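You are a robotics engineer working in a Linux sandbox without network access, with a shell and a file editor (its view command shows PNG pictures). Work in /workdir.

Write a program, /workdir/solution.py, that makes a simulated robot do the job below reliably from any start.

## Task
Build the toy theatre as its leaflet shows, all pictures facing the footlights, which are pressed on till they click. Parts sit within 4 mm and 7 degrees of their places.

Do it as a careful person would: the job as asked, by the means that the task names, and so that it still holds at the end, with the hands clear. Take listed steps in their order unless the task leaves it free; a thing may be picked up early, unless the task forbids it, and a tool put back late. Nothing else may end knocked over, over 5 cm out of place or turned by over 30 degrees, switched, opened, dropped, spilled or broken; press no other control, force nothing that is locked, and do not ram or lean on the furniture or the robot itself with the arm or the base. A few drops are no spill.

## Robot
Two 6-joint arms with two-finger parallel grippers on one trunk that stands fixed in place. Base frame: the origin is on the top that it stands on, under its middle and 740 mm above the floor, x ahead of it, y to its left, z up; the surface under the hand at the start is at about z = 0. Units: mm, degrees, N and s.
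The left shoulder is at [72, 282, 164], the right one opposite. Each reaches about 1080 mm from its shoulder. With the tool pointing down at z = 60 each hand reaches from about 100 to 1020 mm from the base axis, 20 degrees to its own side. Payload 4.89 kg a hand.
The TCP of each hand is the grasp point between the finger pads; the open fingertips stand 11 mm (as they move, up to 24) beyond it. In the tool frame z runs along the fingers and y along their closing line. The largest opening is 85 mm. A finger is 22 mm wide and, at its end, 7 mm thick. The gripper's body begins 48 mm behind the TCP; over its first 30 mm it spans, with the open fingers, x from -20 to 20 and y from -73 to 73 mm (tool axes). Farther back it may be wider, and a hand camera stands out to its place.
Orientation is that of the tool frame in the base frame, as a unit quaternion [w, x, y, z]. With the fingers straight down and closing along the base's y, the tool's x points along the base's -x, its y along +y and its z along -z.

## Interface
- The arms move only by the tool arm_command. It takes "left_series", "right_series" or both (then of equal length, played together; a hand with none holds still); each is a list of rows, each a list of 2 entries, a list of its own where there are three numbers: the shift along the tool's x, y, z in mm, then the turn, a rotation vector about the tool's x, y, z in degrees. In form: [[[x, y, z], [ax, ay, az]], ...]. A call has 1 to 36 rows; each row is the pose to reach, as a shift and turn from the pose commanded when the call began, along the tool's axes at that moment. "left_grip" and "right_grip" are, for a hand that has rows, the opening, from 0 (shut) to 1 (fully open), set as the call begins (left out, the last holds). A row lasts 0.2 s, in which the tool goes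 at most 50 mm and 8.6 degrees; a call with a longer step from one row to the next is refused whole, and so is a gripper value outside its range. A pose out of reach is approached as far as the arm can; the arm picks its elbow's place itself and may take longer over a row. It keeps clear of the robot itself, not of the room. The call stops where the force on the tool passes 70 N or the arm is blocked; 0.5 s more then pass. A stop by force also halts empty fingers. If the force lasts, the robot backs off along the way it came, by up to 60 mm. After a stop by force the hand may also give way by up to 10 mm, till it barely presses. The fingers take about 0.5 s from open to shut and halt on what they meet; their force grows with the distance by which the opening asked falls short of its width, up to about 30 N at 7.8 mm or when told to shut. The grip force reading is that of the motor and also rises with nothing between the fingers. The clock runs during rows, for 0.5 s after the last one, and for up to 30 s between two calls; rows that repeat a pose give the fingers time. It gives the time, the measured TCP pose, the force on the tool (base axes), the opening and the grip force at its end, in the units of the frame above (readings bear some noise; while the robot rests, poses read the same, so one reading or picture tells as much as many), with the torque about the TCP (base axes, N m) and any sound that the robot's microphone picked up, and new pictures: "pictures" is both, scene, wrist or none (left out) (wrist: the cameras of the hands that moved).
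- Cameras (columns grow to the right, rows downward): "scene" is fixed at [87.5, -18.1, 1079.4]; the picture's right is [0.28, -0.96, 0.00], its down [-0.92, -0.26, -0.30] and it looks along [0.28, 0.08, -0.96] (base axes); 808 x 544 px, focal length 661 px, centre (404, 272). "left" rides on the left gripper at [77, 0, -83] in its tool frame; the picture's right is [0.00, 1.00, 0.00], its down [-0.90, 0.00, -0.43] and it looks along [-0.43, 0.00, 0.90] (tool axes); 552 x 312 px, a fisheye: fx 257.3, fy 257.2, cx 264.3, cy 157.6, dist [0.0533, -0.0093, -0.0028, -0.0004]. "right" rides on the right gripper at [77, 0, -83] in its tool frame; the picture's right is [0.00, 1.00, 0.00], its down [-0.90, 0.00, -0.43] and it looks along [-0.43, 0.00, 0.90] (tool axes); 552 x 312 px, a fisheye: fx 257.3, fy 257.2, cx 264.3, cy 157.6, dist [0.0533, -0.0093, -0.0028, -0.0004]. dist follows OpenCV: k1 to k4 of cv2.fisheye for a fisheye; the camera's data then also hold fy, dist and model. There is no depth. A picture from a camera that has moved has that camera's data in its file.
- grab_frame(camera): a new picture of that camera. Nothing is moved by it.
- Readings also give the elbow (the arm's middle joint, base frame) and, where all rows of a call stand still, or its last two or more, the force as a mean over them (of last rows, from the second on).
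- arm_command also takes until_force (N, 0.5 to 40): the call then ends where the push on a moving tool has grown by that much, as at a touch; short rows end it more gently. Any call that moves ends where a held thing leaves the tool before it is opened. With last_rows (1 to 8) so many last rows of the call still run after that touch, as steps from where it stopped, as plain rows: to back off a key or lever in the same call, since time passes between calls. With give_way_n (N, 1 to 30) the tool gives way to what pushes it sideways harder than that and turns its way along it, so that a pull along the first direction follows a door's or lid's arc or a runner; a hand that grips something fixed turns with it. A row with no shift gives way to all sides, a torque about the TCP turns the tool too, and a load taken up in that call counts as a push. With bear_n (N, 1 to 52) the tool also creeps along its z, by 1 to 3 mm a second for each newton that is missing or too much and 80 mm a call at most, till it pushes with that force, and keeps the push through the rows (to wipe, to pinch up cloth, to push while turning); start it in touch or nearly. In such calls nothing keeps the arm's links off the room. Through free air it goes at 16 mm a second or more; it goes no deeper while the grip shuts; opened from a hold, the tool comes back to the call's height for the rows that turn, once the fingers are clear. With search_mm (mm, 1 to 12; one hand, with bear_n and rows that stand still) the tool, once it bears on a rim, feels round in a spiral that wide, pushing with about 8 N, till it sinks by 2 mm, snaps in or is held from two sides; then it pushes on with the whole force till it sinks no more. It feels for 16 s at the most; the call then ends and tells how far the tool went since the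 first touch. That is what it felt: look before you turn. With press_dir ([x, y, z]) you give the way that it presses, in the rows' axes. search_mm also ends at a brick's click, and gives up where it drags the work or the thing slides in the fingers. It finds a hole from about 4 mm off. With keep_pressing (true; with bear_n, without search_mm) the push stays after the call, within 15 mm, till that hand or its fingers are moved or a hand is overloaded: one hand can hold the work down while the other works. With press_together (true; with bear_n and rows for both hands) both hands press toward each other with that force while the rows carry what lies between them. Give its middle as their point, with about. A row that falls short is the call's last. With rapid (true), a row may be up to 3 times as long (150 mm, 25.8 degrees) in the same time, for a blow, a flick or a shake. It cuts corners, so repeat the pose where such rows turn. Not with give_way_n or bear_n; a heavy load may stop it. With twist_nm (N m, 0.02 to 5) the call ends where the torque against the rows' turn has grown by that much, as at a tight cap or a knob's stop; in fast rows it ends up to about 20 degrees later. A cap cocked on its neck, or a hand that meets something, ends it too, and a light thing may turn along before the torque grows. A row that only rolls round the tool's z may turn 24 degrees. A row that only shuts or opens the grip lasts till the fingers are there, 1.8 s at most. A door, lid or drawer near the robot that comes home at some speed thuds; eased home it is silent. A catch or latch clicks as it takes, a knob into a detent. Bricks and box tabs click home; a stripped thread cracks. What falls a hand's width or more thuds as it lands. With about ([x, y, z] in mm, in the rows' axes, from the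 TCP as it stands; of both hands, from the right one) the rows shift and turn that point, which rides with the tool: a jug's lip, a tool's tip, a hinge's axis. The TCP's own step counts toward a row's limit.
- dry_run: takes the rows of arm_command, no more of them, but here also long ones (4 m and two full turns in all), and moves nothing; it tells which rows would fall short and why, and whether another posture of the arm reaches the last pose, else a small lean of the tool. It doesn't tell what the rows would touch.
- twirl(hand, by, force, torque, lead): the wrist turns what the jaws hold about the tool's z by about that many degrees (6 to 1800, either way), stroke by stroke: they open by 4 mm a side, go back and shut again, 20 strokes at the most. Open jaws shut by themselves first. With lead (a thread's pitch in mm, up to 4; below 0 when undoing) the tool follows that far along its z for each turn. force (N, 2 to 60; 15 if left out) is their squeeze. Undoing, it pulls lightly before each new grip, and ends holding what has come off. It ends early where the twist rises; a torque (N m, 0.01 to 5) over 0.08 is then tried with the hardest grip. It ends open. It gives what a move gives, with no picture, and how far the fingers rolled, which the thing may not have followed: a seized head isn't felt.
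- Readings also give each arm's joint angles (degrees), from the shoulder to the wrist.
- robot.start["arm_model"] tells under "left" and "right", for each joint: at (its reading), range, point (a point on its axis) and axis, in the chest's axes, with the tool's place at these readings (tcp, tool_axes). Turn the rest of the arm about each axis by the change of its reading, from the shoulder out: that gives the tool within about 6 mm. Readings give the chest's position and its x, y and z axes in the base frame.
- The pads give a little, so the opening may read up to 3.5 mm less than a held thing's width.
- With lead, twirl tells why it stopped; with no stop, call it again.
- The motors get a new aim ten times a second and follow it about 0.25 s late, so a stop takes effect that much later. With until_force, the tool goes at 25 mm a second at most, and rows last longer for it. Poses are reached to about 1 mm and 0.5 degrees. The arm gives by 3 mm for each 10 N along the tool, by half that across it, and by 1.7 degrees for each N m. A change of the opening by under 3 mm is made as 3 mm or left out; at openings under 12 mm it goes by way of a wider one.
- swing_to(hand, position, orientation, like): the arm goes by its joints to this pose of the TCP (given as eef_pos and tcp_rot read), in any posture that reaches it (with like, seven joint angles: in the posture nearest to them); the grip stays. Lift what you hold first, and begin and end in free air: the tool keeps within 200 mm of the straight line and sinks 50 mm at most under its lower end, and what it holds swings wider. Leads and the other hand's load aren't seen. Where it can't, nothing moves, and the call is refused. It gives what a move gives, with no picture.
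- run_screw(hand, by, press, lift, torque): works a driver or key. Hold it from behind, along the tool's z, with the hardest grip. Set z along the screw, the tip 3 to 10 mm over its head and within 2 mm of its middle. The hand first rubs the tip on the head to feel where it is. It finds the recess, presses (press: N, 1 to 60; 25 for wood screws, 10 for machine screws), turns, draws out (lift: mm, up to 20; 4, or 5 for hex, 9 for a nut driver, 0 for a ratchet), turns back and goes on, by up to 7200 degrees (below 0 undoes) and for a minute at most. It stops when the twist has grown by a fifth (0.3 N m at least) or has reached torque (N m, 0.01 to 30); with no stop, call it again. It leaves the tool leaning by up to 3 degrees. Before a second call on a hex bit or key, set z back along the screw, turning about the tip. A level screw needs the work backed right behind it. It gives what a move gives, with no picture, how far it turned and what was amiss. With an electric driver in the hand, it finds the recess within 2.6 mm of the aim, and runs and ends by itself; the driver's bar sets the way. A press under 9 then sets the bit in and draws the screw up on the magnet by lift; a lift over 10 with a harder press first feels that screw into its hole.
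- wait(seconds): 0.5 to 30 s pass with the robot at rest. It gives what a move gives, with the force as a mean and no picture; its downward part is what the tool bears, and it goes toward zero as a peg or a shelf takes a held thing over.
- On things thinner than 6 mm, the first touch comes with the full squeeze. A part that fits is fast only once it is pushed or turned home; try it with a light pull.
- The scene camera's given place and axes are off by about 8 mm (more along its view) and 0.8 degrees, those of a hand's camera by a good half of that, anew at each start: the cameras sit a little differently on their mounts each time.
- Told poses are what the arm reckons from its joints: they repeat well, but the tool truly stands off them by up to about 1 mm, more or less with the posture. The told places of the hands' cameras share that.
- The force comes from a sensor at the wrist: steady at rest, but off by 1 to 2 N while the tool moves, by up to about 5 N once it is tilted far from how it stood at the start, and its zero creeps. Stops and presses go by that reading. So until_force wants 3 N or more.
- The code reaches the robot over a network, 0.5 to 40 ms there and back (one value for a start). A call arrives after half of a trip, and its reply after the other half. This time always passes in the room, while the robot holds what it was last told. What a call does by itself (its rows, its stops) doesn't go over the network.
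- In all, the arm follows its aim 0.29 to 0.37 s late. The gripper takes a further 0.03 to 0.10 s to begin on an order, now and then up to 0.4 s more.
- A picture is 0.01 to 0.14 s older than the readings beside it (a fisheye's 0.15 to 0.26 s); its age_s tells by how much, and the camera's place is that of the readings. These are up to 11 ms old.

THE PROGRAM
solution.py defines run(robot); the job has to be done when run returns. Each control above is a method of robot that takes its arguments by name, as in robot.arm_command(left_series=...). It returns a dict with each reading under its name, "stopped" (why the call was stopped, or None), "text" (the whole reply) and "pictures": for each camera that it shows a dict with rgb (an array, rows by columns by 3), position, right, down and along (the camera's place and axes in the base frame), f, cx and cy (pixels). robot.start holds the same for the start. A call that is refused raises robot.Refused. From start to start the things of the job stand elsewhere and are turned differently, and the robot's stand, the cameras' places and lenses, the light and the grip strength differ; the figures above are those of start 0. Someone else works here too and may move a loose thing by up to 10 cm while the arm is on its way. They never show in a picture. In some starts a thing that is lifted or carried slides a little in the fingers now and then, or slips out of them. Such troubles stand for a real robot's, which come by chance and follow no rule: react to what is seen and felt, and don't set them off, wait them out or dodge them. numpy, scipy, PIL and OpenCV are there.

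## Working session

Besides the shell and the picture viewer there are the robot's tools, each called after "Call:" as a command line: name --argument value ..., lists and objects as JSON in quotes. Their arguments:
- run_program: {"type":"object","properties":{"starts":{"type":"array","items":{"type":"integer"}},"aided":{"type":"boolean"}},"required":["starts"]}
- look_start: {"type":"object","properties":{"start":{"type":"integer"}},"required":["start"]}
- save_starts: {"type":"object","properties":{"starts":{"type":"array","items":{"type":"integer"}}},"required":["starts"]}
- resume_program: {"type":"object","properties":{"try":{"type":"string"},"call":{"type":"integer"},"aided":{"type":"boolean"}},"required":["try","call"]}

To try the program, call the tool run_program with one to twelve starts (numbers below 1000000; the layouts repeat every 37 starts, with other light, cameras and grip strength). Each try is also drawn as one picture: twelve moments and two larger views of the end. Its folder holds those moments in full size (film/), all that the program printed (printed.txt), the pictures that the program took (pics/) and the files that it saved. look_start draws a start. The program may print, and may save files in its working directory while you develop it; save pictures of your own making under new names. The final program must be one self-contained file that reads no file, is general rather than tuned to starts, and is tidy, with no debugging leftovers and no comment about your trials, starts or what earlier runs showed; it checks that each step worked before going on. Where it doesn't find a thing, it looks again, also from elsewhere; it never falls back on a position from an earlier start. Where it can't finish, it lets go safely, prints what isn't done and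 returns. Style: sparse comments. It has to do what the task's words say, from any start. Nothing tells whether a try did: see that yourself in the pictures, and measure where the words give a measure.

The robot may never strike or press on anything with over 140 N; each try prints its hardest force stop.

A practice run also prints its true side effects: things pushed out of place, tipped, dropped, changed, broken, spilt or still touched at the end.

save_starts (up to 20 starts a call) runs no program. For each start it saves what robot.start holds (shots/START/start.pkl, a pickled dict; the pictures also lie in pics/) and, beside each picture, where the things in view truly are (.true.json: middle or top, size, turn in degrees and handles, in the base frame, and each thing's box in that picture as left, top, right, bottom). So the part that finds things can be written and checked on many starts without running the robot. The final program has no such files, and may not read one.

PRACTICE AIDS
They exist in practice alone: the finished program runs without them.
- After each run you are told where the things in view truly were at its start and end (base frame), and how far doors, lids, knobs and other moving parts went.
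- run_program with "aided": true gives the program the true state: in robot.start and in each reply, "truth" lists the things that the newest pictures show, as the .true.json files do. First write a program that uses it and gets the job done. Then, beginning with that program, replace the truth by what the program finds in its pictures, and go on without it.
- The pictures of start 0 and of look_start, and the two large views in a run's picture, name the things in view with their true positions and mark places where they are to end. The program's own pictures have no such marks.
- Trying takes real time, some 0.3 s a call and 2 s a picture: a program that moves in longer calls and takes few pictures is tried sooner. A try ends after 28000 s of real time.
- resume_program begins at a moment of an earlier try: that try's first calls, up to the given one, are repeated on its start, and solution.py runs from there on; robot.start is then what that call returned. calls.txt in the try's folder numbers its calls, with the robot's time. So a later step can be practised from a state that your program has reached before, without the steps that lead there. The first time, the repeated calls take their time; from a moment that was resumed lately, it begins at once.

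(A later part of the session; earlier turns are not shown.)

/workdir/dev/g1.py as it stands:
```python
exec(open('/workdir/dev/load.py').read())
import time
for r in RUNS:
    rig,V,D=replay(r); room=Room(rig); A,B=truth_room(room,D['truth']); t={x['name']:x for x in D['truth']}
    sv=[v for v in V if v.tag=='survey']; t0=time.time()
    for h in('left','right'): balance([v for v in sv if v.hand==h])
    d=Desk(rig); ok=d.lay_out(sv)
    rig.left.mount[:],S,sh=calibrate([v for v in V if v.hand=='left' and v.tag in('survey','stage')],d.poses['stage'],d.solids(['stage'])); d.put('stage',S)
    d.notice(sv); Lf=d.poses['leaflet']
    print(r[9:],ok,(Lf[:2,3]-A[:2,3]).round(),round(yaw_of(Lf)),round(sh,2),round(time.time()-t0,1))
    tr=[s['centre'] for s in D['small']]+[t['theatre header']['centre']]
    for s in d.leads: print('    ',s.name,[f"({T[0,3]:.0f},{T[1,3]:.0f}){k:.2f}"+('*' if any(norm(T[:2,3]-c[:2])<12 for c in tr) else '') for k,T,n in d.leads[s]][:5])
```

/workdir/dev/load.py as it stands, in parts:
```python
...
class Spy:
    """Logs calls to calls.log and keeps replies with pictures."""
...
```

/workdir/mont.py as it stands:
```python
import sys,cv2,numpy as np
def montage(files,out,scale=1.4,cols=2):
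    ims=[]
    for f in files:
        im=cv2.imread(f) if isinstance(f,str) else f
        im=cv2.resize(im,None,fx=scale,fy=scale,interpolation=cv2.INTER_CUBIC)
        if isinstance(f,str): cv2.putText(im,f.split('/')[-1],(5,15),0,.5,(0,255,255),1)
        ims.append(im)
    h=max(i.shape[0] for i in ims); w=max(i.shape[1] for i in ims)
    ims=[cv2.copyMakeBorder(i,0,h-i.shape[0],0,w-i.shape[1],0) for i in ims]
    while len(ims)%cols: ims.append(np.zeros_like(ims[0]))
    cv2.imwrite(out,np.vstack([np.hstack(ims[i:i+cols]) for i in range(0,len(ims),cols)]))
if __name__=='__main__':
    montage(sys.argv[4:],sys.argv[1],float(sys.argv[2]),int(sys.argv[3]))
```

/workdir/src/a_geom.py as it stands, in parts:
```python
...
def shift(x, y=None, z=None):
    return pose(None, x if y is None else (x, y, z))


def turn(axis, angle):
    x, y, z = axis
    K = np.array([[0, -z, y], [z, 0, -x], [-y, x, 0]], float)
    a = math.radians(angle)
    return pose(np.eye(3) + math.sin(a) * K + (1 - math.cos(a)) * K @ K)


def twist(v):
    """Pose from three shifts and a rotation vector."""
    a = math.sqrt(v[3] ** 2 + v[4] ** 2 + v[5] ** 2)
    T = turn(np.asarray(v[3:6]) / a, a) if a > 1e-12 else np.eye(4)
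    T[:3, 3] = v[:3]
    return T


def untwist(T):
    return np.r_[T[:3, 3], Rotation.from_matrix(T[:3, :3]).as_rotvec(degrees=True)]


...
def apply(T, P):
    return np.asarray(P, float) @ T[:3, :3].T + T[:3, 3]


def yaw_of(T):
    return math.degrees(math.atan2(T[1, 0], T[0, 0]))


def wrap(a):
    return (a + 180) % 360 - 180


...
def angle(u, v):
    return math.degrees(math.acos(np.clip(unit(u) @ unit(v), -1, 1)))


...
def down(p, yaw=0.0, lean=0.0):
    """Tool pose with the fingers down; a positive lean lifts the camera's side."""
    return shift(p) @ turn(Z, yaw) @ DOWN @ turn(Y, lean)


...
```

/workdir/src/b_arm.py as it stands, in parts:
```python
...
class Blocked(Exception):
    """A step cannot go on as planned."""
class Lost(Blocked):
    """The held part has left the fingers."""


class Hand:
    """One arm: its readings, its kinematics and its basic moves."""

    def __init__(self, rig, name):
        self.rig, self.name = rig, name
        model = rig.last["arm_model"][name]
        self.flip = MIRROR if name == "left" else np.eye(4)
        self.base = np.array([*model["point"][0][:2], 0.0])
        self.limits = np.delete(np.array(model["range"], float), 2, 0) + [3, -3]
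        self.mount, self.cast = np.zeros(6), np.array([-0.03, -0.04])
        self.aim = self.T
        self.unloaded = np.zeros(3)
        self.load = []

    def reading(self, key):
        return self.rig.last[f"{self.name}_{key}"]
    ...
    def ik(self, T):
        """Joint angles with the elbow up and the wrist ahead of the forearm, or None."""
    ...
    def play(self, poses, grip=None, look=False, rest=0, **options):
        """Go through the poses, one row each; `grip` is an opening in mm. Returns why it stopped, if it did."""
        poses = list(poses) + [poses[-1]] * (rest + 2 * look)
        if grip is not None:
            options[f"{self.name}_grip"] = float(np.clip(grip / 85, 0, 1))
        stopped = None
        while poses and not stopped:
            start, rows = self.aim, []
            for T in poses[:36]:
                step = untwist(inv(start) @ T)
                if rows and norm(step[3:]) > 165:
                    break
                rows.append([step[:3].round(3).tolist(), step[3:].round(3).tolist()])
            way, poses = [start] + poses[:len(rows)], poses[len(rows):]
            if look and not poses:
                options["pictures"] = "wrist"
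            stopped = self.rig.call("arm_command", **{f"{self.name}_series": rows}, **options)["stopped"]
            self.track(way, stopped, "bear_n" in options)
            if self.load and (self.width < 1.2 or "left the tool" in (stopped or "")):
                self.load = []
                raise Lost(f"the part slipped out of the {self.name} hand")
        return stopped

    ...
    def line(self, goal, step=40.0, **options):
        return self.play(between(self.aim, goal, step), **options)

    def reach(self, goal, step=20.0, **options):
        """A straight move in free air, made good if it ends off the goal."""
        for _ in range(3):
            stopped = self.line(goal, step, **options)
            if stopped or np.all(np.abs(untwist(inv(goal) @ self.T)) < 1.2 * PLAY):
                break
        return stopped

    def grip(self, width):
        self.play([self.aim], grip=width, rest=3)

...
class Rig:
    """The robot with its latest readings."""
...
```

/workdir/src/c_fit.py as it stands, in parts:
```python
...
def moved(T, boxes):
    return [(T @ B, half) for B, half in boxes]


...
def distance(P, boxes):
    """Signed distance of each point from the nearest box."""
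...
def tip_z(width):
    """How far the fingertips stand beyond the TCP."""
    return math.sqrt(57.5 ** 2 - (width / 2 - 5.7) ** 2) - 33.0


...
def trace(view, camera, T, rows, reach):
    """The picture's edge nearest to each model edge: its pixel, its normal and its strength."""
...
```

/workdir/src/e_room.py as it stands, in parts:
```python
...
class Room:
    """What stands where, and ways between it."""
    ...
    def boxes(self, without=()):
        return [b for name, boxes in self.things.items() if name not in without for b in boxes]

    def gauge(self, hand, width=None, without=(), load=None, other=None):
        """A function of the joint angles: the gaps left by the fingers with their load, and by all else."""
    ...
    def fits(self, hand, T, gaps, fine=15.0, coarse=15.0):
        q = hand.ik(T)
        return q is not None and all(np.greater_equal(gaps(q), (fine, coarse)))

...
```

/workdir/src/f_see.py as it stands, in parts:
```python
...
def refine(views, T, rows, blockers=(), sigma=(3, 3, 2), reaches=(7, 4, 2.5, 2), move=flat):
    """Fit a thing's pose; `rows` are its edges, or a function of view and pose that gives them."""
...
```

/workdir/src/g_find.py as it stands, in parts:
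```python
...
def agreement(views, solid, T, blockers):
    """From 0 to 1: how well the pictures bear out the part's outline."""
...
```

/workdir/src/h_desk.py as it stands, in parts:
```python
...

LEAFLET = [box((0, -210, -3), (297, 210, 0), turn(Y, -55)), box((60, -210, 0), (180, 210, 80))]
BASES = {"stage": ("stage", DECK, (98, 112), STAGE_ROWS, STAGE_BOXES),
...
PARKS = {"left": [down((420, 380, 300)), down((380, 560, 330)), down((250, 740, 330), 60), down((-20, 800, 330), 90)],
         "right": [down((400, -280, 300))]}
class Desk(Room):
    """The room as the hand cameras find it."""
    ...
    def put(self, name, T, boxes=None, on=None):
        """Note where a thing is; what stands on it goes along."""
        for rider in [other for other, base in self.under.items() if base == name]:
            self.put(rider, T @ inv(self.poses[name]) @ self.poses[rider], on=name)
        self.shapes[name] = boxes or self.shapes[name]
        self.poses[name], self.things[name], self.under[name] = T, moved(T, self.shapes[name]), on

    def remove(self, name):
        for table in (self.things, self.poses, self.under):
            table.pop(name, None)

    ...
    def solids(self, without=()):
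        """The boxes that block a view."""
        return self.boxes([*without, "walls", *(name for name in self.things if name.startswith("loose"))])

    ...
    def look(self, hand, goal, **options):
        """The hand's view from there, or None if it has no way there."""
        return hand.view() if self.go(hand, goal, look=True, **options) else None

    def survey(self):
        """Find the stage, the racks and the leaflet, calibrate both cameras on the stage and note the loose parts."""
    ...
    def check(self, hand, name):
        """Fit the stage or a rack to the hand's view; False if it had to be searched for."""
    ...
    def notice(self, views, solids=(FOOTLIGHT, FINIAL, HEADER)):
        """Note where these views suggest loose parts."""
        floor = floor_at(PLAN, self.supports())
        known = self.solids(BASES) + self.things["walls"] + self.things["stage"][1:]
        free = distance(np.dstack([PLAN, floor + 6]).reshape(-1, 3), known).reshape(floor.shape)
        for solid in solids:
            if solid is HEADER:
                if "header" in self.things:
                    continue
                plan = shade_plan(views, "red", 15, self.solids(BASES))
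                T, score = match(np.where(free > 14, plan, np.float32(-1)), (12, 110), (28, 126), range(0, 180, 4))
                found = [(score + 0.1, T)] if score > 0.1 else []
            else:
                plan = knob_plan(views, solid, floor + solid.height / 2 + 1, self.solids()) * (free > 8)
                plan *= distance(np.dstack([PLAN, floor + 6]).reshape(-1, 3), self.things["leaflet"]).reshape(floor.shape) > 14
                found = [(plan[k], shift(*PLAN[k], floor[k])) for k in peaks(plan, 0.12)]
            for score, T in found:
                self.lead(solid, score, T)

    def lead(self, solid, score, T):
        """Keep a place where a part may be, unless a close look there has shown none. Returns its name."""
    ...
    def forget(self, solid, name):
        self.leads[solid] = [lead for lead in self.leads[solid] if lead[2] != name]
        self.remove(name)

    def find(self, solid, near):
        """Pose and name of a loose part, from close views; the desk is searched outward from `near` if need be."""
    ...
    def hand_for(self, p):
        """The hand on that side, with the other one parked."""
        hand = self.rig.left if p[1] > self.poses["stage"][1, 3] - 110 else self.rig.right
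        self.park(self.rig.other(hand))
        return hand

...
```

```bash
cd /workdir && python - <<'EOF'
def sub(path, a, b, n=1):
    s=open(path).read(); assert a in s, (path,a); open(path,'w').write(s.replace(a,b,n))
h='src/h_desk.py'
sub(h,"box((60, -210, 0), (180, 210, 80))]","box((15, -210, 0), (180, 210, 20)), box((60, -210, 0), (180, 210, 80))]")
sub(h,'''        free = distance(np.dstack([PLAN, floor + 6]).reshape(-1, 3), known).reshape(floor.shape)
''','''        P = np.dstack([PLAN, floor + 6]).reshape(-1, 3)
        free = np.minimum(distance(P, known), distance(P, self.things["leaflet"]) - 6).reshape(floor.shape)
''')
sub(h,'''                plan *= distance(np.dstack([PLAN, floor + 6]).reshape(-1, 3), self.things["leaflet"]).reshape(floor.shape) > 14
''','')
sub(h,"np.where(free > 14, plan","np.where(free > 6, plan")
EOF
cat > src/i_grasp.py <<'EOF'


# ---------------------------------------------------------------- taking footlights and finials

OPEN = 28.0
SAFE_TILT = {FOOTLIGHT: 28, FINIAL: 12}


def pinch(solid, T, yaw, lean, tip_over=0.0):
    """Tool pose on the part's waist, and by how much the pads cover that.

    The pads stay off the floor, also once the hand has tipped the part over by that angle."""
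    R = down((0, 0, 0), yaw, lean)
    x, y, z = R[:3, :3].T
    P, waist = apply(T, solid.points), apply(T, np.outer(solid.waist, Z))
    across = np.arange(-10, 10.1, 0.5)
    tips = waist.mean(0) + np.outer(across, x)
    tips += np.outer(np.min([(tips @ up - 11 * abs(up @ x) - (P @ up).min() - 1.3) / -(up @ z)
                             for up in (Z, apply(turn(y, -tip_over), Z))], 0), z)
    offsets = tips[:, None] - waist
    cover = np.minimum(np.minimum(11 - np.abs(offsets @ x), offsets @ z), 4).mean(1) - 0.02 * np.abs(across)
    return shift(tips[cover.argmax()] - tip_z(16) * z) @ R, float(cover.max())


def knob_grasps(solid, T):
    """Ways to take the part, the best first: the tool's pose, and its lean for setting the part down (None: fit it at once)."""
    axis, tilt = T[:3, 2], angle(T[:3, 2], Z)
    heading = math.degrees(math.atan2(axis[1], axis[0]))
    yaws = (heading, heading + 180) if 5 < tilt < 175 else range(0, 360, 15)
    options = []
    for yaw, lean in itertools.product(yaws, (0, -10, 10, -20, 20, -30, 30, 45, 60)):
        signed = math.degrees(math.atan2(axis @ turn(Z, yaw)[:3, 0], axis[2]))
        choices = []
        for release in (lean, *range(-30, 66, 5)):
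            after = abs(wrap(signed + release - lean))
            if after <= SAFE_TILT[solid]:
                cost = 2 * after / SAFE_TILT[solid]
            elif tilt > 110 and 75 < after < 102:
                cost = 10 + abs(after - 90) / 10
            elif release == lean:
                cost = 20
            else:
                continue
            G, cover = pinch(solid, T, yaw, lean, release - lean)
            if cover > 1.2:
                choices.append((cost + 1.5 * (4 - cover) + (abs(lean) + abs(release)) / 60, G, release))
        if tilt < 1 and lean == 0:
            choices = [(-5, pinch(solid, T, yaw, 0)[0], None)]
        options += sorted(choices, key=lambda option: option[0])[:2]
    return sorted(options, key=lambda option: option[0])


def end_grasps(solid, T):
    """Ways to take a lying part by its two ends, to move it into the open."""
    if not 80 < angle(T[:3, 2], Z) < 100:
        return []
    heading, middle = math.degrees(math.atan2(T[1, 2], T[0, 2])), apply(T, (0, 0, solid.height / 2))
    floor = apply(T, solid.points)[:, 2].min()
    options = []
    for lean, side in itertools.product((0, 15, 30, -20, 45, 60), (90, -90)):
        R = down((0, 0, 0), heading + side, lean)
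        tip = middle + np.clip(lean / 8, -5, 5) * R[:3, 0]
        tip += R[:3, 2] * (tip[2] - 11 * abs(R[2, 0]) - floor - 1.3) / -R[2, 2]
        options.append((30 + abs(lean) / 60, shift(tip - tip_z(solid.height) * R[:3, 2]) @ R, lean))
    return options
EOF
cat > dev/g3.py <<'EOF'
exec(open('/workdir/dev/load.py').read())
for solid,tilt in ((FOOTLIGHT,0),(FOOTLIGHT,90),(FINIAL,88),(FOOTLIGHT,139),(FOOTLIGHT,180),(FINIAL,0)):
    T=turn(Y,tilt); T=shift(0,0,-apply(T,solid.points)[:,2].min())@T
    print(solid.name,tilt); seen_=set()
    for c,G,rel in knob_grasps(solid,T):
        lean=round(math.degrees(math.atan2(G[2,0],-G[2,2]))); yaw=round(yaw_of(G@turn(Z,90))-90)%360
        k=(lean,rel) if tilt in(0,180) else (yaw,lean,rel)
        if k in seen_ or len(seen_)>7: continue
        seen_.add(k); print('   ',round(c,1),'yaw',yaw,'lean',lean,'rel',rel,'cover',round(pinch(solid,T,yaw,lean,0 if rel is None else rel-lean)[1],1),(G[:3,3]+24.4*G[:3,2]).round(1))
EOF
python dev/g3.py; python dev/g1.py | grep header
```

```text
footlight 0
    -5 yaw 0 lean 0 rel None cover 3.1 [0.  0.  1.4]
    2.4 yaw 0 lean 10 rel 10 cover 2.7 [-7.5  0.   3.3]
    2.4 yaw 0 lean -10 rel -10 cover 2.7 [7.5 0.  3.3]
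    3.0 yaw 0 lean 20 rel 20 cover 2.5 [-8.1  0.   5.1]
    3.0 yaw 0 lean -20 rel -20 cover 2.5 [8.1 0.  5.1]
    3.4 yaw 15 lean -30 rel -30 cover 2.4 [8.2 2.2 6.8]
    3.4 yaw 225 lean 30 rel 30 cover 2.4 [6.  6.  6.8]
    3.7 yaw 150 lean 45 rel 45 cover 2.5 [ 6.7 -3.8  9.1]
footlight 90
    3.5 yaw 180 lean -10 rel 65 cover 3.2 [10.8 -0.   3.4]
    3.5 yaw 180 lean -10 rel 60 cover 3.4 [10.3 -0.   3.5]
    3.6 yaw 180 lean 0 rel 65 cover 3.5 [10.5 -0.   4.2]
    3.8 yaw 0 lean 60 rel -5 cover 3.4 [-2.5  0.  10.9]
    4.2 yaw 0 lean 60 rel -10 cover 2.9 [-0.5  0.  10.9]
    6.0 yaw 0 lean 45 rel -20 cover 1.9 [1.3 0.  9.4]
    6.0 yaw 180 lean -20 rel 45 cover 1.9 [ 7.7 -0.   5.2]
    6.2 yaw 180 lean -20 rel 50 cover 1.6 [ 8.7 -0.   5.1]
finial 88
    3.9 yaw 180 lean -20 rel 65 cover 2.7 [12.2  0.   5.1]
    4.6 yaw 180 lean -20 rel 60 cover 2.7 [12.2  0.   5.1]
    5.4 yaw 180 lean -30 rel 60 cover 1.6 [11.9  0.   6.8]
    5.5 yaw 180 lean -30 rel 55 cover 1.6 [11.9  0.   6.8]
    6.8 yaw 0 lean 60 rel -20 cover 1.2 [ 3.7  0.  10.9]
    20.4 yaw 0 lean 0 rel 0 cover 3.7 [14.   0.   1.4]
    20.4 yaw 180 lean 0 rel 0 cover 3.7 [14.   0.   1.4]
    20.7 yaw 0 lean 10 rel 10 cover 3.8 [13.1  0.   3.3]
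footlight 139
    11.0 yaw 0 lean 45 rel -5 cover 4.0 [-0.5  0.   9.1]
    11.2 yaw 0 lean 45 rel 0 cover 4.0 [-0.5  0.   9.1]
    11.3 yaw 0 lean 60 rel 10 cover 4.0 [-1.8  0.  10.9]
    11.4 yaw 0 lean 30 rel -15 cover 3.8 [1.9 0.  7.1]
    11.4 yaw 180 lean -30 rel 15 cover 3.8 [1.9 0.  7.1]
    11.6 yaw 0 lean 30 rel -10 cover 4.0 [1.1 0.  6.8]
    11.6 yaw 180 lean -30 rel 10 cover 4.0 [1.1 0.  6.8]
    11.6 yaw 0 lean 20 rel -25 cover 3.7 [6.3 0.  5.3]
footlight 180
    13.0 yaw 0 lean -20 rel 65 cover 3.3 [-3.6  0.   5.2]
    13.3 yaw 0 lean -20 rel 60 cover 3.4 [-3.5  0.   5.1]
    14.0 yaw 0 lean 60 rel -20 cover 2.9 [-3.4  0.  11.3]
    14.3 yaw 0 lean -30 rel 60 cover 2.2 [-3.1  0.   6.8]
    14.3 yaw 0 lean -30 rel 55 cover 2.4 [-2.5  0.   6.8]
    14.6 yaw 0 lean 60 rel -25 cover 2.2 [-2.1  0.  10.9]
    20.0 yaw 0 lean 0 rel 0 cover 4.0 [0.  0.  1.4]
    20.3 yaw 0 lean -10 rel -10 cover 4.0 [1.5 0.  3.3]
finial 0
    -5 yaw 0 lean 0 rel None cover 4.0 [0.  0.  1.4]
    0.5 yaw 0 lean -10 rel -10 cover 3.9 [7.1 0.  3.3]
    0.5 yaw 0 lean 10 rel 10 cover 3.9 [-7.1  0.   3.3]
    1.0 yaw 45 lean 20 rel 20 cover 3.8 [-5.8 -5.8  5.1]
    1.0 yaw 120 lean -20 rel -20 cover 3.8 [-4.1  7.1  5.1]
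    1.4 yaw 150 lean -30 rel -30 cover 3.8 [-6.8  3.9  6.8]
    1.4 yaw 75 lean 30 rel 30 cover 3.8 [-2.  -7.6  6.8]
    1.9 yaw 15 lean 45 rel 45 cover 3.8 [-7.2 -1.9  9.1]
     header ['(231,-11)0.51*']
     header ['(191,-231)0.61*']
     header ['(271,-367)0.63*']
     header ['(527,-359)0.54*']
     header ['(243,-235)0.56*']
     header ['(343,-191)0.44*']
     header ['(207,-227)0.52*']
     header ['(231,-291)0.52*']
     header ['(243,-339)0.52*']
     header ['(259,-263)0.47*']
```

```bash
cd /workdir && python - <<'EOF'
def sub(path, a, b, n=1):
    s=open(path).read(); assert a in s, (path,a); open(path,'w').write(s.replace(a,b,n))
sub('src/i_grasp.py',"    P, waist = apply(T, solid.points), apply(T, np.outer(solid.waist, Z))\n",
"    P = apply(T, solid.points)\n    waist = np.vstack([apply(T, np.outer(solid.waist, Z)) + k * np.cross(y, T[:3, 2]) for k in (-2, 2)])\n")
sub('src/b_arm.py',"        self.load = []\n\n    def reading","        self.load, self.held = [], np.eye(4)\n\n    def reading")
EOF
cat > src/k_job.py <<'EOF'


# ---------------------------------------------------------------- the job

SPOTS = [("stage", (-8, 15, DECK)), ("panels", (0, -60, BLOCK)), ("panels", (70, -60, BLOCK)), ("panels", (60, 80, BOARD)),
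         ("panels", (-20, 80, BOARD)), ("figures", (-65, 70, BOARD)), ("figures", (-65, -40, BOARD))]


class Step:
    """One part of the leaflet: its seat on the stage, how deep it goes in, and where beside that its rim can be felt."""

    def __init__(self, name, part, seat, depth, beside, opening):
        self.name, self.part, self.seat, self.depth, self.beside, self.opening = name, part, shift(seat), depth, beside, opening


def leaflet_steps():
    flats = ["waves", "whale", "boat", "houses", "lighthouse", "hills", "clock tower", "fir tree", "sky"]
    top = SEAT + PILLAR_TOP
    return ([Step(f"footlight {i + 1}", FOOTLIGHT, (*p, DECK), STUD, (0, 5.5), 26) for i, p in enumerate(STUDS)]
            + [Step(name, FLATS[name], (*FLATS[name].slot, SEAT), DECK - SEAT, (3.5, 0), 14) for name in flats]
            + [Step(f"pillar {i + 1}", PILLAR, (*p, SEAT), DECK - SEAT, (5, 0), 32) for i, p in enumerate(SOCKETS)]
            + [Step("header", HEADER, (SOCKETS[0][0], 0, top), PEG_TOP - PILLAR_TOP, (0, 8), 16)]
            + [Step(f"finial {i + 1}", FINIAL, (*p, top + BEAM), PEG_TOP - PILLAR_TOP - BEAM, (0, 6), 26) for i, p in enumerate(SOCKETS)])


class Job:
    def __init__(self, robot):
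        self.rig = Rig(robot)
        self.desk = Desk(self.rig)
        self.hands = (self.rig.left, self.rig.right)
        self.todo = leaflet_steps()
        self.troubles = (Blocked, robot.Refused)
        self.near = None

    def build(self):
        self.desk.survey()
        while self.todo:
            self.do(self.todo[0])
            print(f"{self.todo.pop(0).name}: in place")

    def do(self, step):
        self.near = apply(self.desk.poses["figures" if step.part is HEADER else "panels"], (-100, 0, 0))
        for tries_left in range(7, -1, -1):
            try:
                if not self.carrier():
                    self.fetch(step)
                return self.insert(self.carrier(), step)
            except self.troubles as trouble:
                print(f"{step.name}: {trouble}")
                if not tries_left:
                    raise
                if isinstance(trouble, Lost):
                    self.near = trouble.where
                self.back_off()

    def carrier(self):
        return next((hand for hand in self.hands if hand.load), None)

    def go(self, hand, goal, **options):
        if not self.desk.go(hand, goal, **options):
            raise Blocked(f"the {hand.name} hand finds no clear way")

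    def back_off(self):
        for hand in self.hands:
            if hand.T[2, 3] < 220:
                hand.aim = hand.T
                hand.line(shift(0, 0, 45) @ hand.aim, step=15, until_force=20)

    def fetch(self, step):
        if step.part is HEADER:
            self.fetch_header(step)
        elif step.part in (FOOTLIGHT, FINIAL):
            while not self.fetch_knob(step):
                pass
        else:
            self.fetch_from_rack(step)

    def take(self, hand, name, T, G, boxes, widths):
        """Go down to the grasp G on the part at T, shut the fingers and lift it."""
        opening = hand.width
        hand.reach(shift(0, 0, hand.aim[2, 3] - G[2, 3]) @ G)
        if hand.line(G, step=5, until_force=8):
            raise Blocked("the fingers meet something on the way down")
        hand.reach(G)
        hand.grip(0)
        if not widths[0] < hand.width < widths[1]:
            hand.grip(opening)
            raise Blocked("the fingers do not close on it")
        off = untwist(inv(G) @ hand.T) * (1, 0, 1, 0, 1, 0)
        hand.held = inv(G @ twist(off)) @ T
        # The second set of boxes leaves room for the part to slide down.
        hand.load = moved(hand.held, boxes) + moved(inv(G) @ shift(0, 0, -10) @ T, boxes)
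        self.desk.remove(name)
        hand.line(shift(0, 0, 36) @ hand.aim, step=9)

    def fetch_from_rack(self, step):
        desk, part = self.desk, step.part
        if step.name not in desk.poses:
            raise Blocked("it is no longer in its rack")
        rack = desk.under[step.name]
        hand = self.rig.left if rack == "panels" else self.rig.right
        (y, z), widths = ((0, 80), (15, 21)) if part is PILLAR else (part.grasp, (1.5, 5))
        G = down((0, y, z + 24), -90 if hand is self.rig.left else 90)
        desk.park(self.rig.other(hand))
        for _ in range(3):
            T = desk.poses[step.name]
            self.go(hand, shift(0, 0, part.height - z + 20) @ T @ G, then=[T @ G], grip=step.opening + 2, look=True)
            if desk.check(hand, rack):
                T = desk.poses[step.name]
                return self.take(hand, step.name, T, T @ G, part.boxes, widths)
        raise Blocked("its rack does not stay put")

    def fetch_header(self, step):
        desk = self.desk
        T, name = desk.find(HEADER, self.near)
        self.near, first = T[:3, 3], desk.hand_for(T[:3, 3])
        for hand, yaw in itertools.product((first, self.rig.other(first)), (-90, 90)):
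            G, gaps = down((0, 0, 35), yaw), desk.gauge(hand, 18, [name], other=False)
            if desk.fits(hand, T @ G, gaps, 2, 6) and desk.fits(hand, desk.poses["stage"] @ step.seat @ G, gaps, 2, 6):
                desk.park(self.rig.other(hand))
                view = desk.look(hand, shift(0, 0, 55) @ T @ G, then=[T @ G], grip=18)
                if view:
                    T, share = refine([view], T, HEADER.rows, desk.solids(), (2, 2, 1), (4, 2.5, 2))
                    if share < 0.45:
                        raise Blocked("it is not where it was")
                    self.take(hand, name, T, T @ G, HEADER.boxes, (2.5, 6.5))
                    return desk.forget(HEADER, name)
        raise Blocked("no hand can take it where it lies")

    def knob_plans(self, solid, T, name):
        """The grasps that have room: hand, place for the other hand, grasp, opening, and tool pose for setting the part down."""
        desk = self.desk
        grasps = [(*grasp, OPEN) for grasp in knob_grasps(solid, T)] + [(*grasp, solid.height + 12) for grasp in end_grasps(solid, T)]
        first = desk.hand_for(T[:3, 3])
        for (low, high), hand in itertools.product(((-9, 19), (19, 99)), (first, self.rig.other(first))):
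            other = self.rig.other(hand)
            for park in PARKS[other.name]:
                gauges = {opening: desk.gauge(hand, opening + 2, [name], other=other.ik(park)) for opening in (OPEN, solid.height + 12)}
                for cost, G, lean, opening in grasps:
                    if low <= cost < high and all(desk.fits(hand, shift(0, 0, z) @ G, gauges[opening], 0.5, 6) for z in (0, 30)):
                        release = None if lean is None else self.release_pose(hand, solid, inv(G) @ T, lean, gauges[opening])
                        if lean is None or release is not None:
                            yield hand, park, G, opening, release

    def release_pose(self, hand, solid, held, lean, gaps):
        """Where the hand can set the part down with this lean, at an open spot."""
        for base, spot in SPOTS:
            p = apply(self.desk.poses[base], spot)
            if distance(p + 12 * Z[None], self.desk.boxes([base]))[0] < 35 or not self.desk.fits(hand, down(p + 26 * Z), gaps, 1, 25):
                continue
            goals = []
            for yaw in range(0, 360, 30):
                R = down((0, 0, 0), yaw, lean)
                P = apply(R @ held, solid.points)
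                G = shift(p - np.r_[P.mean(0)[:2], P[:, 2].min()]) @ R
                if self.desk.fits(hand, G, gaps, 0.5, 10):
                    q = hand.ik(G)
                    goals.append((min(gaps(q)[1], 40) + 30 * math.sin(math.radians(q[4])) - abs(q[5]) / 20, G))
            if goals:
                return max(goals, key=lambda goal: goal[0])[1]
        return None

    def fetch_knob(self, step):
        """Take a footlight or finial. True if it is then held upright, False if it has been set down in a better way."""
        desk, solid = self.desk, step.part
        step.regrasps = getattr(step, "regrasps", 0) + 1
        if step.regrasps > 12:
            raise Blocked("it cannot be stood upright")
        T, name = desk.find(solid, self.near)
        self.near = T[:3, 3]
        for hand, park, G, opening, release in itertools.islice(self.knob_plans(solid, T, name), 40):
            desk.park(self.rig.other(hand), park)
            view = desk.look(hand, shift(0, 0, 30) @ G, then=[G], grip=opening)
            if view:
                break
        else:
            raise Blocked("no hand can take it where it lies")
        seen_at, _ = refine([view], T, solid.rows, desk.solids(), (1, 1), (3, 2), lambda x, y: inv(T) @ shift(x, y, 0) @ T)
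        if agreement([view], solid, seen_at, desk.solids()) < 0.3:
            raise Blocked("it is not where it was")
        self.take(hand, name, seen_at, seen_at @ inv(T) @ G, solid.boxes, (opening - 16, opening - 8))
        desk.forget(solid, name)
        if release is None:
            hand.held[:3, :3] = (DOWN @ turn(Z, 90 if hand is self.rig.left else -90))[:3, :3]
            return True
        try:
            self.go(hand, shift(0, 0, 16) @ release, then=[release])
        except Lost:
            raise
        except Blocked:
            self.set_down(hand, solid, opening)
            raise
        self.set_down(hand, solid, opening)
        return False

    def set_down(self, hand, part, opening):
        """Lower the held part till it touches, and let go."""
        hand.line(shift(0, 0, -hand.aim[2, 3]) @ hand.aim, step=2, until_force=3)
        T, hand.load = hand.T @ hand.held, []
        hand.grip(opening + 4)
        hand.line(shift(0, 0, 45) @ hand.aim, step=15)
        if part in self.desk.leads:
            self.near = T[:3, 3]
            self.desk.lead(part, 1.1, shift(apply(T, (0, 0, part.height / 2)) - part.height / 2 * Z))

    def insert(self, hand, step):
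        """Bring the held part home, feeling for its hole, and let go once it is seated."""
        desk, depth, snaps = self.desk, step.depth, self.rig.snaps

        def at(z, x=0.0, y=0.0):
            return desk.poses["stage"] @ step.seat @ shift(x, y, z) @ inv(hand.held)

        def height():
            return (inv(desk.poses["stage"] @ step.seat) @ hand.T @ hand.held)[2, 3]

        def push(force, row=2.0):
            hand.line(shift(0, 0, -height() - 2 - force / 2) @ hand.aim, step=row, until_force=force)

        def seated():
            return self.rig.snaps > snaps if step.part is FOOTLIGHT else -3 < height() < 1.3

        for attempt in range(4):
            for _ in range(3):
                self.go(hand, at(depth + 17), then=[at(0)], look=True)
                if desk.check(hand, "stage"):
                    break
            if attempt:
                hand.reach(at(depth + 15, *step.beside))
                push(3)
                hand.held = hand.held @ shift(0, 0, depth - height())
                hand.line(at(depth + 4, *step.beside))
            hand.reach(at(depth + (4 if attempt else 15)))
            push(5)
            if not seated():
                push(10, 1.5)
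            if not seated() and height() > depth - 2:
                hand.play([hand.aim] * 2, bear_n=8, search_mm=3 + attempt)
            if not seated() or step.part is FOOTLIGHT:
                push(28 if step.part is FOOTLIGHT and not seated() else 12, 1.5)
            if seated():
                break
            hand.line(shift(0, 0, depth + 17 - height()) @ hand.aim, step=6)
        else:
            raise Blocked("it does not go home")
        hand.load = []
        hand.grip(step.opening)
        clear = desk.poses["stage"] @ step.seat @ shift(0, 0, step.part.height + 45)
        hand.line(shift(0, 0, clear[2, 3] - hand.aim[2, 3]) @ hand.aim, step=15)
        desk.put(step.name, desk.poses["stage"] @ step.seat, step.part.boxes, "stage")

    def finish(self):
        """Let go of what is still held and take both hands away."""
        for hand in self.hands:
            try:
                if hand.load:
                    release = self.release_pose(hand, FOOTLIGHT, hand.held, 0, self.desk.gauge(hand, load=[]))
                    if release is not None:
                        self.desk.go(hand, shift(0, 0, 30) @ release)
                    self.set_down(hand, None, 30)
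                self.desk.park(hand)
            except self.troubles as trouble:
                print(f"{hand.name} hand: {trouble}")


def run(robot):
    job = Job(robot)
    try:
        job.build()
        print("The theatre is built.")
    except job.troubles as trouble:
        print(f"Stopped: {trouble}. Not done: {', '.join(step.name for step in job.todo)}.")
    job.finish()
EOF
python - <<'EOF'
def sub(path, a, b, n=1):
    s=open(path).read(); assert a in s, (path,a); open(path,'w').write(s.replace(a,b,n))
sub('/workdir/src/b_arm.py','''    """The held part has left the fingers."""
''','''    """The held part has left the fingers."""

    def __init__(self, hand):
        super().__init__(f"it has slipped out of the {hand.name} hand")
        self.where = hand.T[:3, 3]
''')
sub('/workdir/src/b_arm.py','raise Lost(f"the part slipped out of the {self.name} hand")','raise Lost(self)')
EOF
cat > dev/trace.py <<'EOF'
# dev wrapper: logs what the job does into calls.log, keeps views + state snapshots
exec(open('/workdir/dev/load.py').read())
import builtins,traceback,time
LOG=[None]; STORE=[]; JOB=[None]
def note(*a): LOG[0].f.write('# '+' '.join(map(str,a))+'\n'); LOG[0].f.flush()
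def print(*a): note('PRINT',*a); SAID.append(' '.join(map(str,a)))
SAID=[]
def fmt(x):
    if isinstance(x,np.ndarray) and x.shape==(4,4): return f"T({x[0,3]:.1f},{x[1,3]:.1f},{x[2,3]:.1f}|y{yaw_of(x):.1f} t{angle(x[:3,2],Z):.0f})"
    if isinstance(x,np.ndarray): return str(x.round(2)) if x.size<8 else 'arr'
    if isinstance(x,(float,np.floating)): return f'{x:.2f}'
    if isinstance(x,(tuple,list)): return '['+' '.join(map(fmt,x))+']' if not(len(x) and isinstance(x[0],View)) and len(x)<7 else f'{len(x)}v'
    if hasattr(x,'name'): return x.name
    if isinstance(x,(str,int,bool,type(None))): return str(x)
    return '.'
DEPTH=[0]
def spy(owner,name,nargs=2,quiet=False,enter=False):
    f=owner[name] if isinstance(owner,dict) else getattr(owner,name); skip=0 if isinstance(owner,dict) else 1
    def g(*a,**k):
        if enter: note('>',name,*map(fmt,a[skip:skip+nargs]))
        DEPTH[0]+=quiet
        try: r=f(*a,**k)
        finally: DEPTH[0]-=quiet
        if not DEPTH[0] and not enter: note(name,*map(fmt,a[skip:skip+nargs]),'=>',fmt(r))
        return r
    owner.__setitem__(name,g) if isinstance(owner,dict) else setattr(owner,name,g)
G_=globals()
spy(G_,'refine',2); spy(G_,'settle',2,True); spy(G_,'fit_knob',3,True); spy(G_,'agreement',2); spy(G_,'calibrate',1); spy(G_,'painted_side',1); spy(G_,'match',0)
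spy(Desk,'fit_header',2,True); spy(Desk,'find',1); spy(Desk,'relocate',2,enter=True); spy(Desk,'park',0,enter=False) if 0 else None
for n_,k_ in(('take',4),('insert',2),('set_down',2),('back_off',0)): spy(Job,n_,k_,enter=True)
_notice=Desk.notice
def notice(self,views,*a):
    _notice(self,views,*a); note('leads',*[s.name[:2]+':'+','.join(f"({T[0,3]:.0f},{T[1,3]:.0f}){k:.2f}" for k,T,n in L[:7]) for s,L in self.leads.items()])
Desk.notice=notice
_go=Room.go
def go_(self,hand,goal,*a,**k):
    r=_go(self,hand,goal,*a,**k)
    if not r: note('NOWAY',hand.name,fmt(goal))
    return r
Room.go=go_
_view=Hand.view
def view_(self):
    v=_view(self)
    if not STORE or STORE[-1][0]!=LOG[0].n:
        w=copy.copy(v); w.rgb=v.rgb.astype(np.uint8); STORE.append((LOG[0].n,self.name,w.__dict__,dict(JOB[0].desk.poses),self.T,self.width,self.held.copy()))
    return v
Hand.view=view_
_line=Hand.play
def play_(self,poses,*a,**k):
    r=_line(self,poses,*a,**k); j=JOB[0]
    if self.load and ('until_force' in k or 'bear_n' in k) and j.todo and 'stage' in j.desk.poses:
        note('   err',untwist(inv(j.desk.poses['stage']@j.todo[0].seat)@self.T@self.held).round(1).tolist())
    return r
Hand.play=play_
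SNAP={}
def snapshot(job):
    d=job.desk; sol=lambda s:s.name
    SNAP[LOG[0].n]=pickle.dumps(dict(things=d.things,poses=d.poses,shapes=d.shapes,under=d.under,leads={s.name:v for s,v in d.leads.items()},todo=len(job.todo),
        hands={h.name:(h.mount,h.cast,h.aim,h.load,h.held) for h in job.hands}))
    note('SNAP',job.todo[0].name,'at call',LOG[0].n)
def restore(job,path,call):
    S=pickle.loads(pickle.load(open(path+'/snaps.pkl','rb'))[call]); d=job.desk
    d.things,d.poses,d.shapes,d.under=S['things'],S['poses'],S['shapes'],S['under']; d.travel=150.; d.count=itertools.count(1000)
    d.leads={s:S['leads'][s.name] for s in d.leads}; job.todo=job.todo[-S['todo']:]
    for h in job.hands: h.mount[:],h.cast[:],h.aim,h.load,h.held=S['hands'][h.name]; h.unloaded=h.force
    d.survey=lambda:None
_do=Job.do
def do_(self,step):
    snapshot(self); pickle.dump(SNAP,open('snaps.pkl','wb')); return _do(self,step)
Job.do=do_
_init=Job.__init__
SETUP=[lambda job:None]
def init_(self,robot): _init(self,robot); JOB[0]=self; SETUP[0](self)
Job.__init__=init_
_run=run
def run(robot):
    LOG[0]=Spy(robot)
    try: _run(LOG[0])
    except Exception: note(traceback.format_exc()); SAID.append(traceback.format_exc()[-400:])
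    finally:
        pickle.dump(STORE,open('views.pkl','wb'))
        builtins.print(' | '.join(s for s in SAID if not s.endswith('in place'))[-500:])
EOF
cat > solution.py <<'EOF'
exec(open('/workdir/dev/trace.py').read())
EOF
python -c "
exec(open('/workdir/dev/trace.py').read())"; python dev/g3.py | cut -c1-70 | awk 'NR%3==1 || /^f/'
```

```text
footlight 0
    2.6 yaw 15 lean -10 rel -10 cover 2.5 [5.8 1.5 3.3]
    4.3 yaw 75 lean -30 rel -30 cover 1.8 [1.7 6.5 6.8]
footlight 90
    4.7 yaw 0 lean 60 rel -10 cover 2.6 [-0.5  0.  10.9]
    6.2 yaw 180 lean -20 rel 45 cover 1.8 [ 7.7 -0.   5.2]
finial 88
    5.8 yaw 180 lean -30 rel 60 cover 1.4 [10.7  0.   6.8]
    20.4 yaw 180 lean 0 rel 0 cover 3.7 [14.   0.   1.4]
footlight 139
    11.7 yaw 0 lean 60 rel 10 cover 3.7 [-2.9  0.  11.4]
    12.1 yaw 0 lean 30 rel -10 cover 3.6 [0.6 0.  6.9]
footlight 180
    14.5 yaw 180 lean 60 rel -20 cover 2.6 [ 3.4 -0.  11.3]
    15.0 yaw 45 lean 60 rel -25 cover 2.0 [-1.5 -1.5 10.9]
finial 0
    0.6 yaw 150 lean -10 rel -10 cover 3.9 [-4.8  2.8  3.3]
    1.6 yaw 15 lean -30 rel -30 cover 3.6 [5.9 1.6 6.8]
```

Call:
run_program --starts '[1,0,7,21]'

```text
start 1: the program ran to its end; ended at 154 s after 81 calls; force stops 0; side effects: none; picture: runs/013_start1/film.png
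truly, at the start (base frame, mm): theatre stage middle [314.0, 40.0, 14.0], turned -87.0 degrees; waves panel middle [291.0, 279.0, 27.0], turned -90.0 degrees; sailing boat figure middle [390.0, -295.0, 44.0], turned -87.0 degrees; whale figure middle [385.0, -195.0, 37.0], turned -87.0 degrees; lighthouse figure middle [457.0, -231.0, 58.0], turned -87.0 degrees; houses panel middle [361.0, 279.0, 41.0], turned -90.0 degrees; fir tree figure middle [460.0, -301.0, 59.0], turned -87.0 degrees; clock tower figure middle [453.0, -161.0, 60.0], turned -87.0 degrees; hills panel middle [431.0, 279.0, 54.0], turned -90.0 degrees; sky panel middle [503.0, 279.0, 68.0], turned -90.0 degrees; pillar middle [395.0, -389.0, 77.0], turned -87.0 degrees; finial middle [196.0, 348.0, 16.0], turned -18.0 degrees; pillar middle [465.0, -386.0, 77.0], turned -87.0 degrees; finial middle [262.0, 462.0, 25.0], turned -48.0 degrees; theatre header middle [252.0, -135.0, 30.0], turned 13.0 degrees; footlight middle [441.0, 510.0, 8.0], turned 154.0 degrees
truly, at the end (base frame, mm): theatre stage middle [314.0, 40.0, 14.0], turned -87.0 degrees; waves panel middle [291.0, 279.0, 27.0], turned -90.0 degrees; sailing boat figure middle [390.0, -295.0, 44.0], turned -87.0 degrees; whale figure middle [385.0, -195.0, 37.0], turned -87.0 degrees; lighthouse figure middle [457.0, -231.0, 58.0], turned -87.0 degrees; houses panel middle [361.0, 279.0, 41.0], turned -90.0 degrees; fir tree figure middle [460.0, -301.0, 59.0], turned -87.0 degrees; clock tower figure middle [453.0, -161.0, 60.0], turned -87.0 degrees; hills panel middle [431.0, 279.0, 54.0], turned -90.0 degrees; sky panel middle [503.0, 279.0, 68.0], turned -90.0 degrees; pillar middle [395.0, -389.0, 77.0], turned -87.0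 degrees; finial middle [196.0, 348.0, 16.0], turned -18.0 degrees; pillar middle [465.0, -386.0, 77.0], turned -87.0 degrees; finial middle [262.0, 462.0, 25.0], turned -48.0 degrees; theatre header middle [252.0, -135.0, 30.0], turned 13.0 degrees; footlight middle [441.0, 510.0, 8.0], turned 154.0 degrees
s | footlight 1: no hand can take it where it lies | footlight 1: no hand can take it where it lies | footlight 1: no hand can take it where it lies | footlight 1: no hand can take it where it lies | footlight 1: no hand can take it where it lies | footlight 1: no hand can take it where it lies | Stopped: no hand can take it where it lies. Not done: footlight 1, footlight 2, waves, whale, boat, houses, lighthouse, hills, clock tower, fir tree, sky, pillar 1, pillar 2, header, finial 1, finial 2.

start 0: the program ran to its end; ended at 306 s after 178 calls; force stops 0; side effects: none; picture: runs/013_start0/film.png
truly, at the start (base frame, mm): theatre stage middle [336.0, 134.0, 14.0], turned -90.0 degrees; waves panel middle [291.0, 379.0, 27.0], turned -90.0 degrees; sailing boat figure middle [417.0, -189.0, 44.0], turned -89.0 degrees; whale figure middle [415.0, -90.0, 37.0], turned -89.0 degrees; lighthouse figure middle [486.0, -128.0, 58.0], turned -89.0 degrees; houses panel middle [361.0, 379.0, 41.0], turned -90.0 degrees; fir tree figure middle [487.0, -198.0, 59.0], turned -89.0 degrees; clock tower figure middle [484.0, -58.0, 60.0], turned -89.0 degrees; hills panel middle [431.0, 379.0, 54.0], turned -90.0 degrees; sky panel middle [503.0, 379.0, 68.0], turned -90.0 degrees; pillar middle [419.0, -284.0, 77.0], turned -89.0 degrees; finial middle [263.0, 430.0, 25.0], turned -16.0 degrees; pillar middle [489.0, -283.0, 77.0],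 turned -89.0 degrees; finial middle [159.0, 480.0, 16.0], turned -86.0 degrees; theatre header middle [224.0, -16.0, 28.0], turned -3.0 degrees; footlight middle [314.0, 254.0, 9.0], turned 158.0 degrees
truly, at the end (base frame, mm): theatre stage middle [336.0, 134.0, 14.0], turned -90.0 degrees; waves panel middle [291.0, 379.0, 27.0], turned -90.0 degrees; sailing boat figure middle [417.0, -189.0, 44.0], turned -89.0 degrees; whale figure middle [415.0, -90.0, 37.0], turned -89.0 degrees; lighthouse figure middle [486.0, -128.0, 58.0], turned -89.0 degrees; houses panel middle [361.0, 379.0, 41.0], turned -90.0 degrees; fir tree figure middle [487.0, -198.0, 59.0], turned -89.0 degrees; clock tower figure middle [484.0, -58.0, 60.0], turned -89.0 degrees; hills panel middle [431.0, 379.0, 54.0], turned -90.0 degrees; sky panel middle [503.0, 379.0, 68.0], turned -90.0 degrees; pillar middle [419.0, -284.0, 77.0], turned -89.0 degrees; finial middle [263.0, 430.0, 25.0], turned -16.0 degrees; pillar middle [489.0, -283.0, 77.0], turned -89.0 degrees; finial middle [159.0, 480.0, 16.0], turned -86.0 degrees; theatre header middle [224.0, -16.0, 28.0], turned -3.0 degrees; footlight middle [333.0, 146.0, 28.0], turned -114.0 degrees
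lear way | footlight 1: the left hand finds no clear way | footlight 1: the left hand finds no clear way | footlight 1: the left hand finds no clear way | footlight 1: the left hand finds no clear way | footlight 1: the left hand finds no clear way | footlight 1: the left hand finds no clear way | Stopped: the left hand finds no clear way. Not done: footlight 1, footlight 2, waves, whale, boat, houses, lighthouse, hills, clock tower, fir tree, sky, pillar 1, pillar 2, header, finial 1, finial 2.

start 7: the program ran to its end; ended at 684 s after 362 calls; force stops 0; side effects: none; picture: runs/013_start7/film.png
truly, at the start (base frame, mm): theatre stage middle [326.0, 35.0, 14.0], turned -89.0 degrees; waves panel middle [291.0, 279.0, 27.0], turned -90.0 degrees; sailing boat figure middle [400.0, -279.0, 44.0], turned -90.0 degrees; whale figure middle [400.0, -179.0, 37.0], turned -90.0 degrees; lighthouse figure middle [470.0, -219.0, 58.0], turned -90.0 degrees; houses panel middle [361.0, 279.0, 41.0], turned -90.0 degrees; fir tree figure middle [470.0, -289.0, 59.0], turned -90.0 degrees; clock tower figure middle [470.0, -149.0, 60.0], turned -90.0 degrees; hills panel middle [431.0, 279.0, 54.0], turned -90.0 degrees; sky panel middle [503.0, 279.0, 68.0], turned -90.0 degrees; pillar middle [399.0, -374.0, 77.0], turned -90.0 degrees; finial middle [183.0, 334.0, 16.0], turned 161.0 degrees; pillar middle [469.0, -374.0, 77.0], turned -90.0 degrees; theatre header middle [269.0, -366.0, 30.0], turned -109.0 degrees; footlight middle [384.0, 167.0, 8.0], turned 4.0 degrees; footlight middle [76.0, 120.0, 9.0], turned -119.0 degrees
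truly, at the end (base frame, mm): theatre stage middle [279.0, 24.0, 14.0], turned -90.0 degrees; waves panel middle [228.0, 23.0, 25.0], turned -90.0 degrees; sailing boat figure middle [250.0, 64.0, 42.0], turned -90.0 degrees; whale figure middle [250.0, -3.0, 35.0], turned -90.0 degrees; lighthouse figure middle [269.0, -41.0, 56.0], turned -90.0 degrees; houses panel middle [292.0, 23.0, 39.0], turned -90.0 degrees; fir tree figure middle [316.0, 84.0, 57.0], turned -90.0 degrees; clock tower figure middle [315.0, 29.0, 58.0], turned -90.0 degrees; hills panel middle [340.0, 24.0, 52.0], turned -90.0 degrees; sky panel middle [360.0, 24.0, 66.0], turned -90.0 degrees; pillar middle [202.0, 122.0, 75.0], turned -90.0 degrees; finial middle [183.0, 334.0, 16.0], turned 161.0 degrees; pillar middle [201.0, -74.0, 75.0], turned -90.0 degrees; finial middle [224.0, 480.0, 16.0], turned -121.0 degrees; theatre header middle [271.0, -366.0, 30.0], turned -110.0 degrees; footlight middle [199.0, 64.0, 29.0], turned 69.0 degrees
header: no hand can take it where it lies | header: no hand can take it where it lies | header: no hand can take it where it lies | header: no hand can take it where it lies | header: no hand can take it where it lies | header: no hand can take it where it lies | header: no hand can take it where it lies | header: no hand can take it where it lies | Stopped: no hand can take it where it lies. Not done: header, finial 1, finial 2.

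start 21: the program ran to its end; ended at 2025 s after 946 calls; force stops 0; side effects: none; picture: runs/013_start21/film.png
truly, at the start (base frame, mm): theatre stage middle [336.0, 134.0, 14.0], turned -90.0 degrees; waves panel middle [291.0, 379.0, 27.0], turned -90.0 degrees; sailing boat figure middle [406.0, -189.0, 44.0], turned -89.0 degrees; whale figure middle [404.0, -89.0, 37.0], turned -89.0 degrees; lighthouse figure middle [475.0, -127.0, 58.0], turned -89.0 degrees; houses panel middle [361.0, 379.0, 41.0], turned -90.0 degrees; fir tree figure middle [476.0, -197.0, 59.0], turned -89.0 degrees; clock tower figure middle [473.0, -57.0, 60.0], turned -89.0 degrees; hills panel middle [431.0, 379.0, 54.0], turned -90.0 degrees; sky panel middle [503.0, 379.0, 68.0], turned -90.0 degrees; pillar middle [408.0, -284.0, 77.0], turned -89.0 degrees; finial middle [150.0, 304.0, 16.0], turned 161.0 degrees; pillar middle [478.0, -282.0, 77.0], turned -89.0 degrees; finial middle [406.0, 594.0, 25.0], turned 104.0 degrees; theatre header middle [348.0, -205.0, 30.0], turned 101.0 degrees; footlight middle [193.0, 159.0, 9.0], turned -168.0 degrees
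truly, at the end (base frame, mm): theatre stage middle [337.0, 133.0, 14.0], turned -90.0 degrees; waves panel middle [285.0, 133.0, 25.0], turned -90.0 degrees; sailing boat figure middle [306.0, 173.0, 42.0], turned -90.0 degrees; whale figure middle [306.0, 107.0, 35.0], turned -90.0 degrees; lighthouse figure middle [329.0, 70.0, 56.0], turned -90.0 degrees; houses panel middle [351.0, 133.0, 39.0], turned -90.0 degrees; fir tree figure middle [373.0, 193.0, 57.0], turned -90.0 degrees; clock tower figure middle [372.0, 139.0, 58.0], turned -90.0 degrees; hills panel middle [397.0, 134.0, 52.0], turned -90.0 degrees; sky panel middle [416.0, 133.0, 66.0], turned -90.0 degrees; pillar middle [258.0, 231.0, 75.0], turned -90.0 degrees; finial middle [258.0, 231.0, 148.0], turned 10.0 degrees; pillar middle [259.0, 35.0, 75.0], turned -90.0 degrees; finial middle [259.0, 35.0, 148.0], turned 14.0 degrees; theatre header middle [258.0, 134.0, 146.0], turned -90.0 degrees; footlight middle [257.0, 93.0, 29.0], turned 103.0 degrees
header: no loose header is found | header: no loose header is found | header: no loose header is found | header: no loose header is found | header: no loose header is found | The theatre is built.
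```

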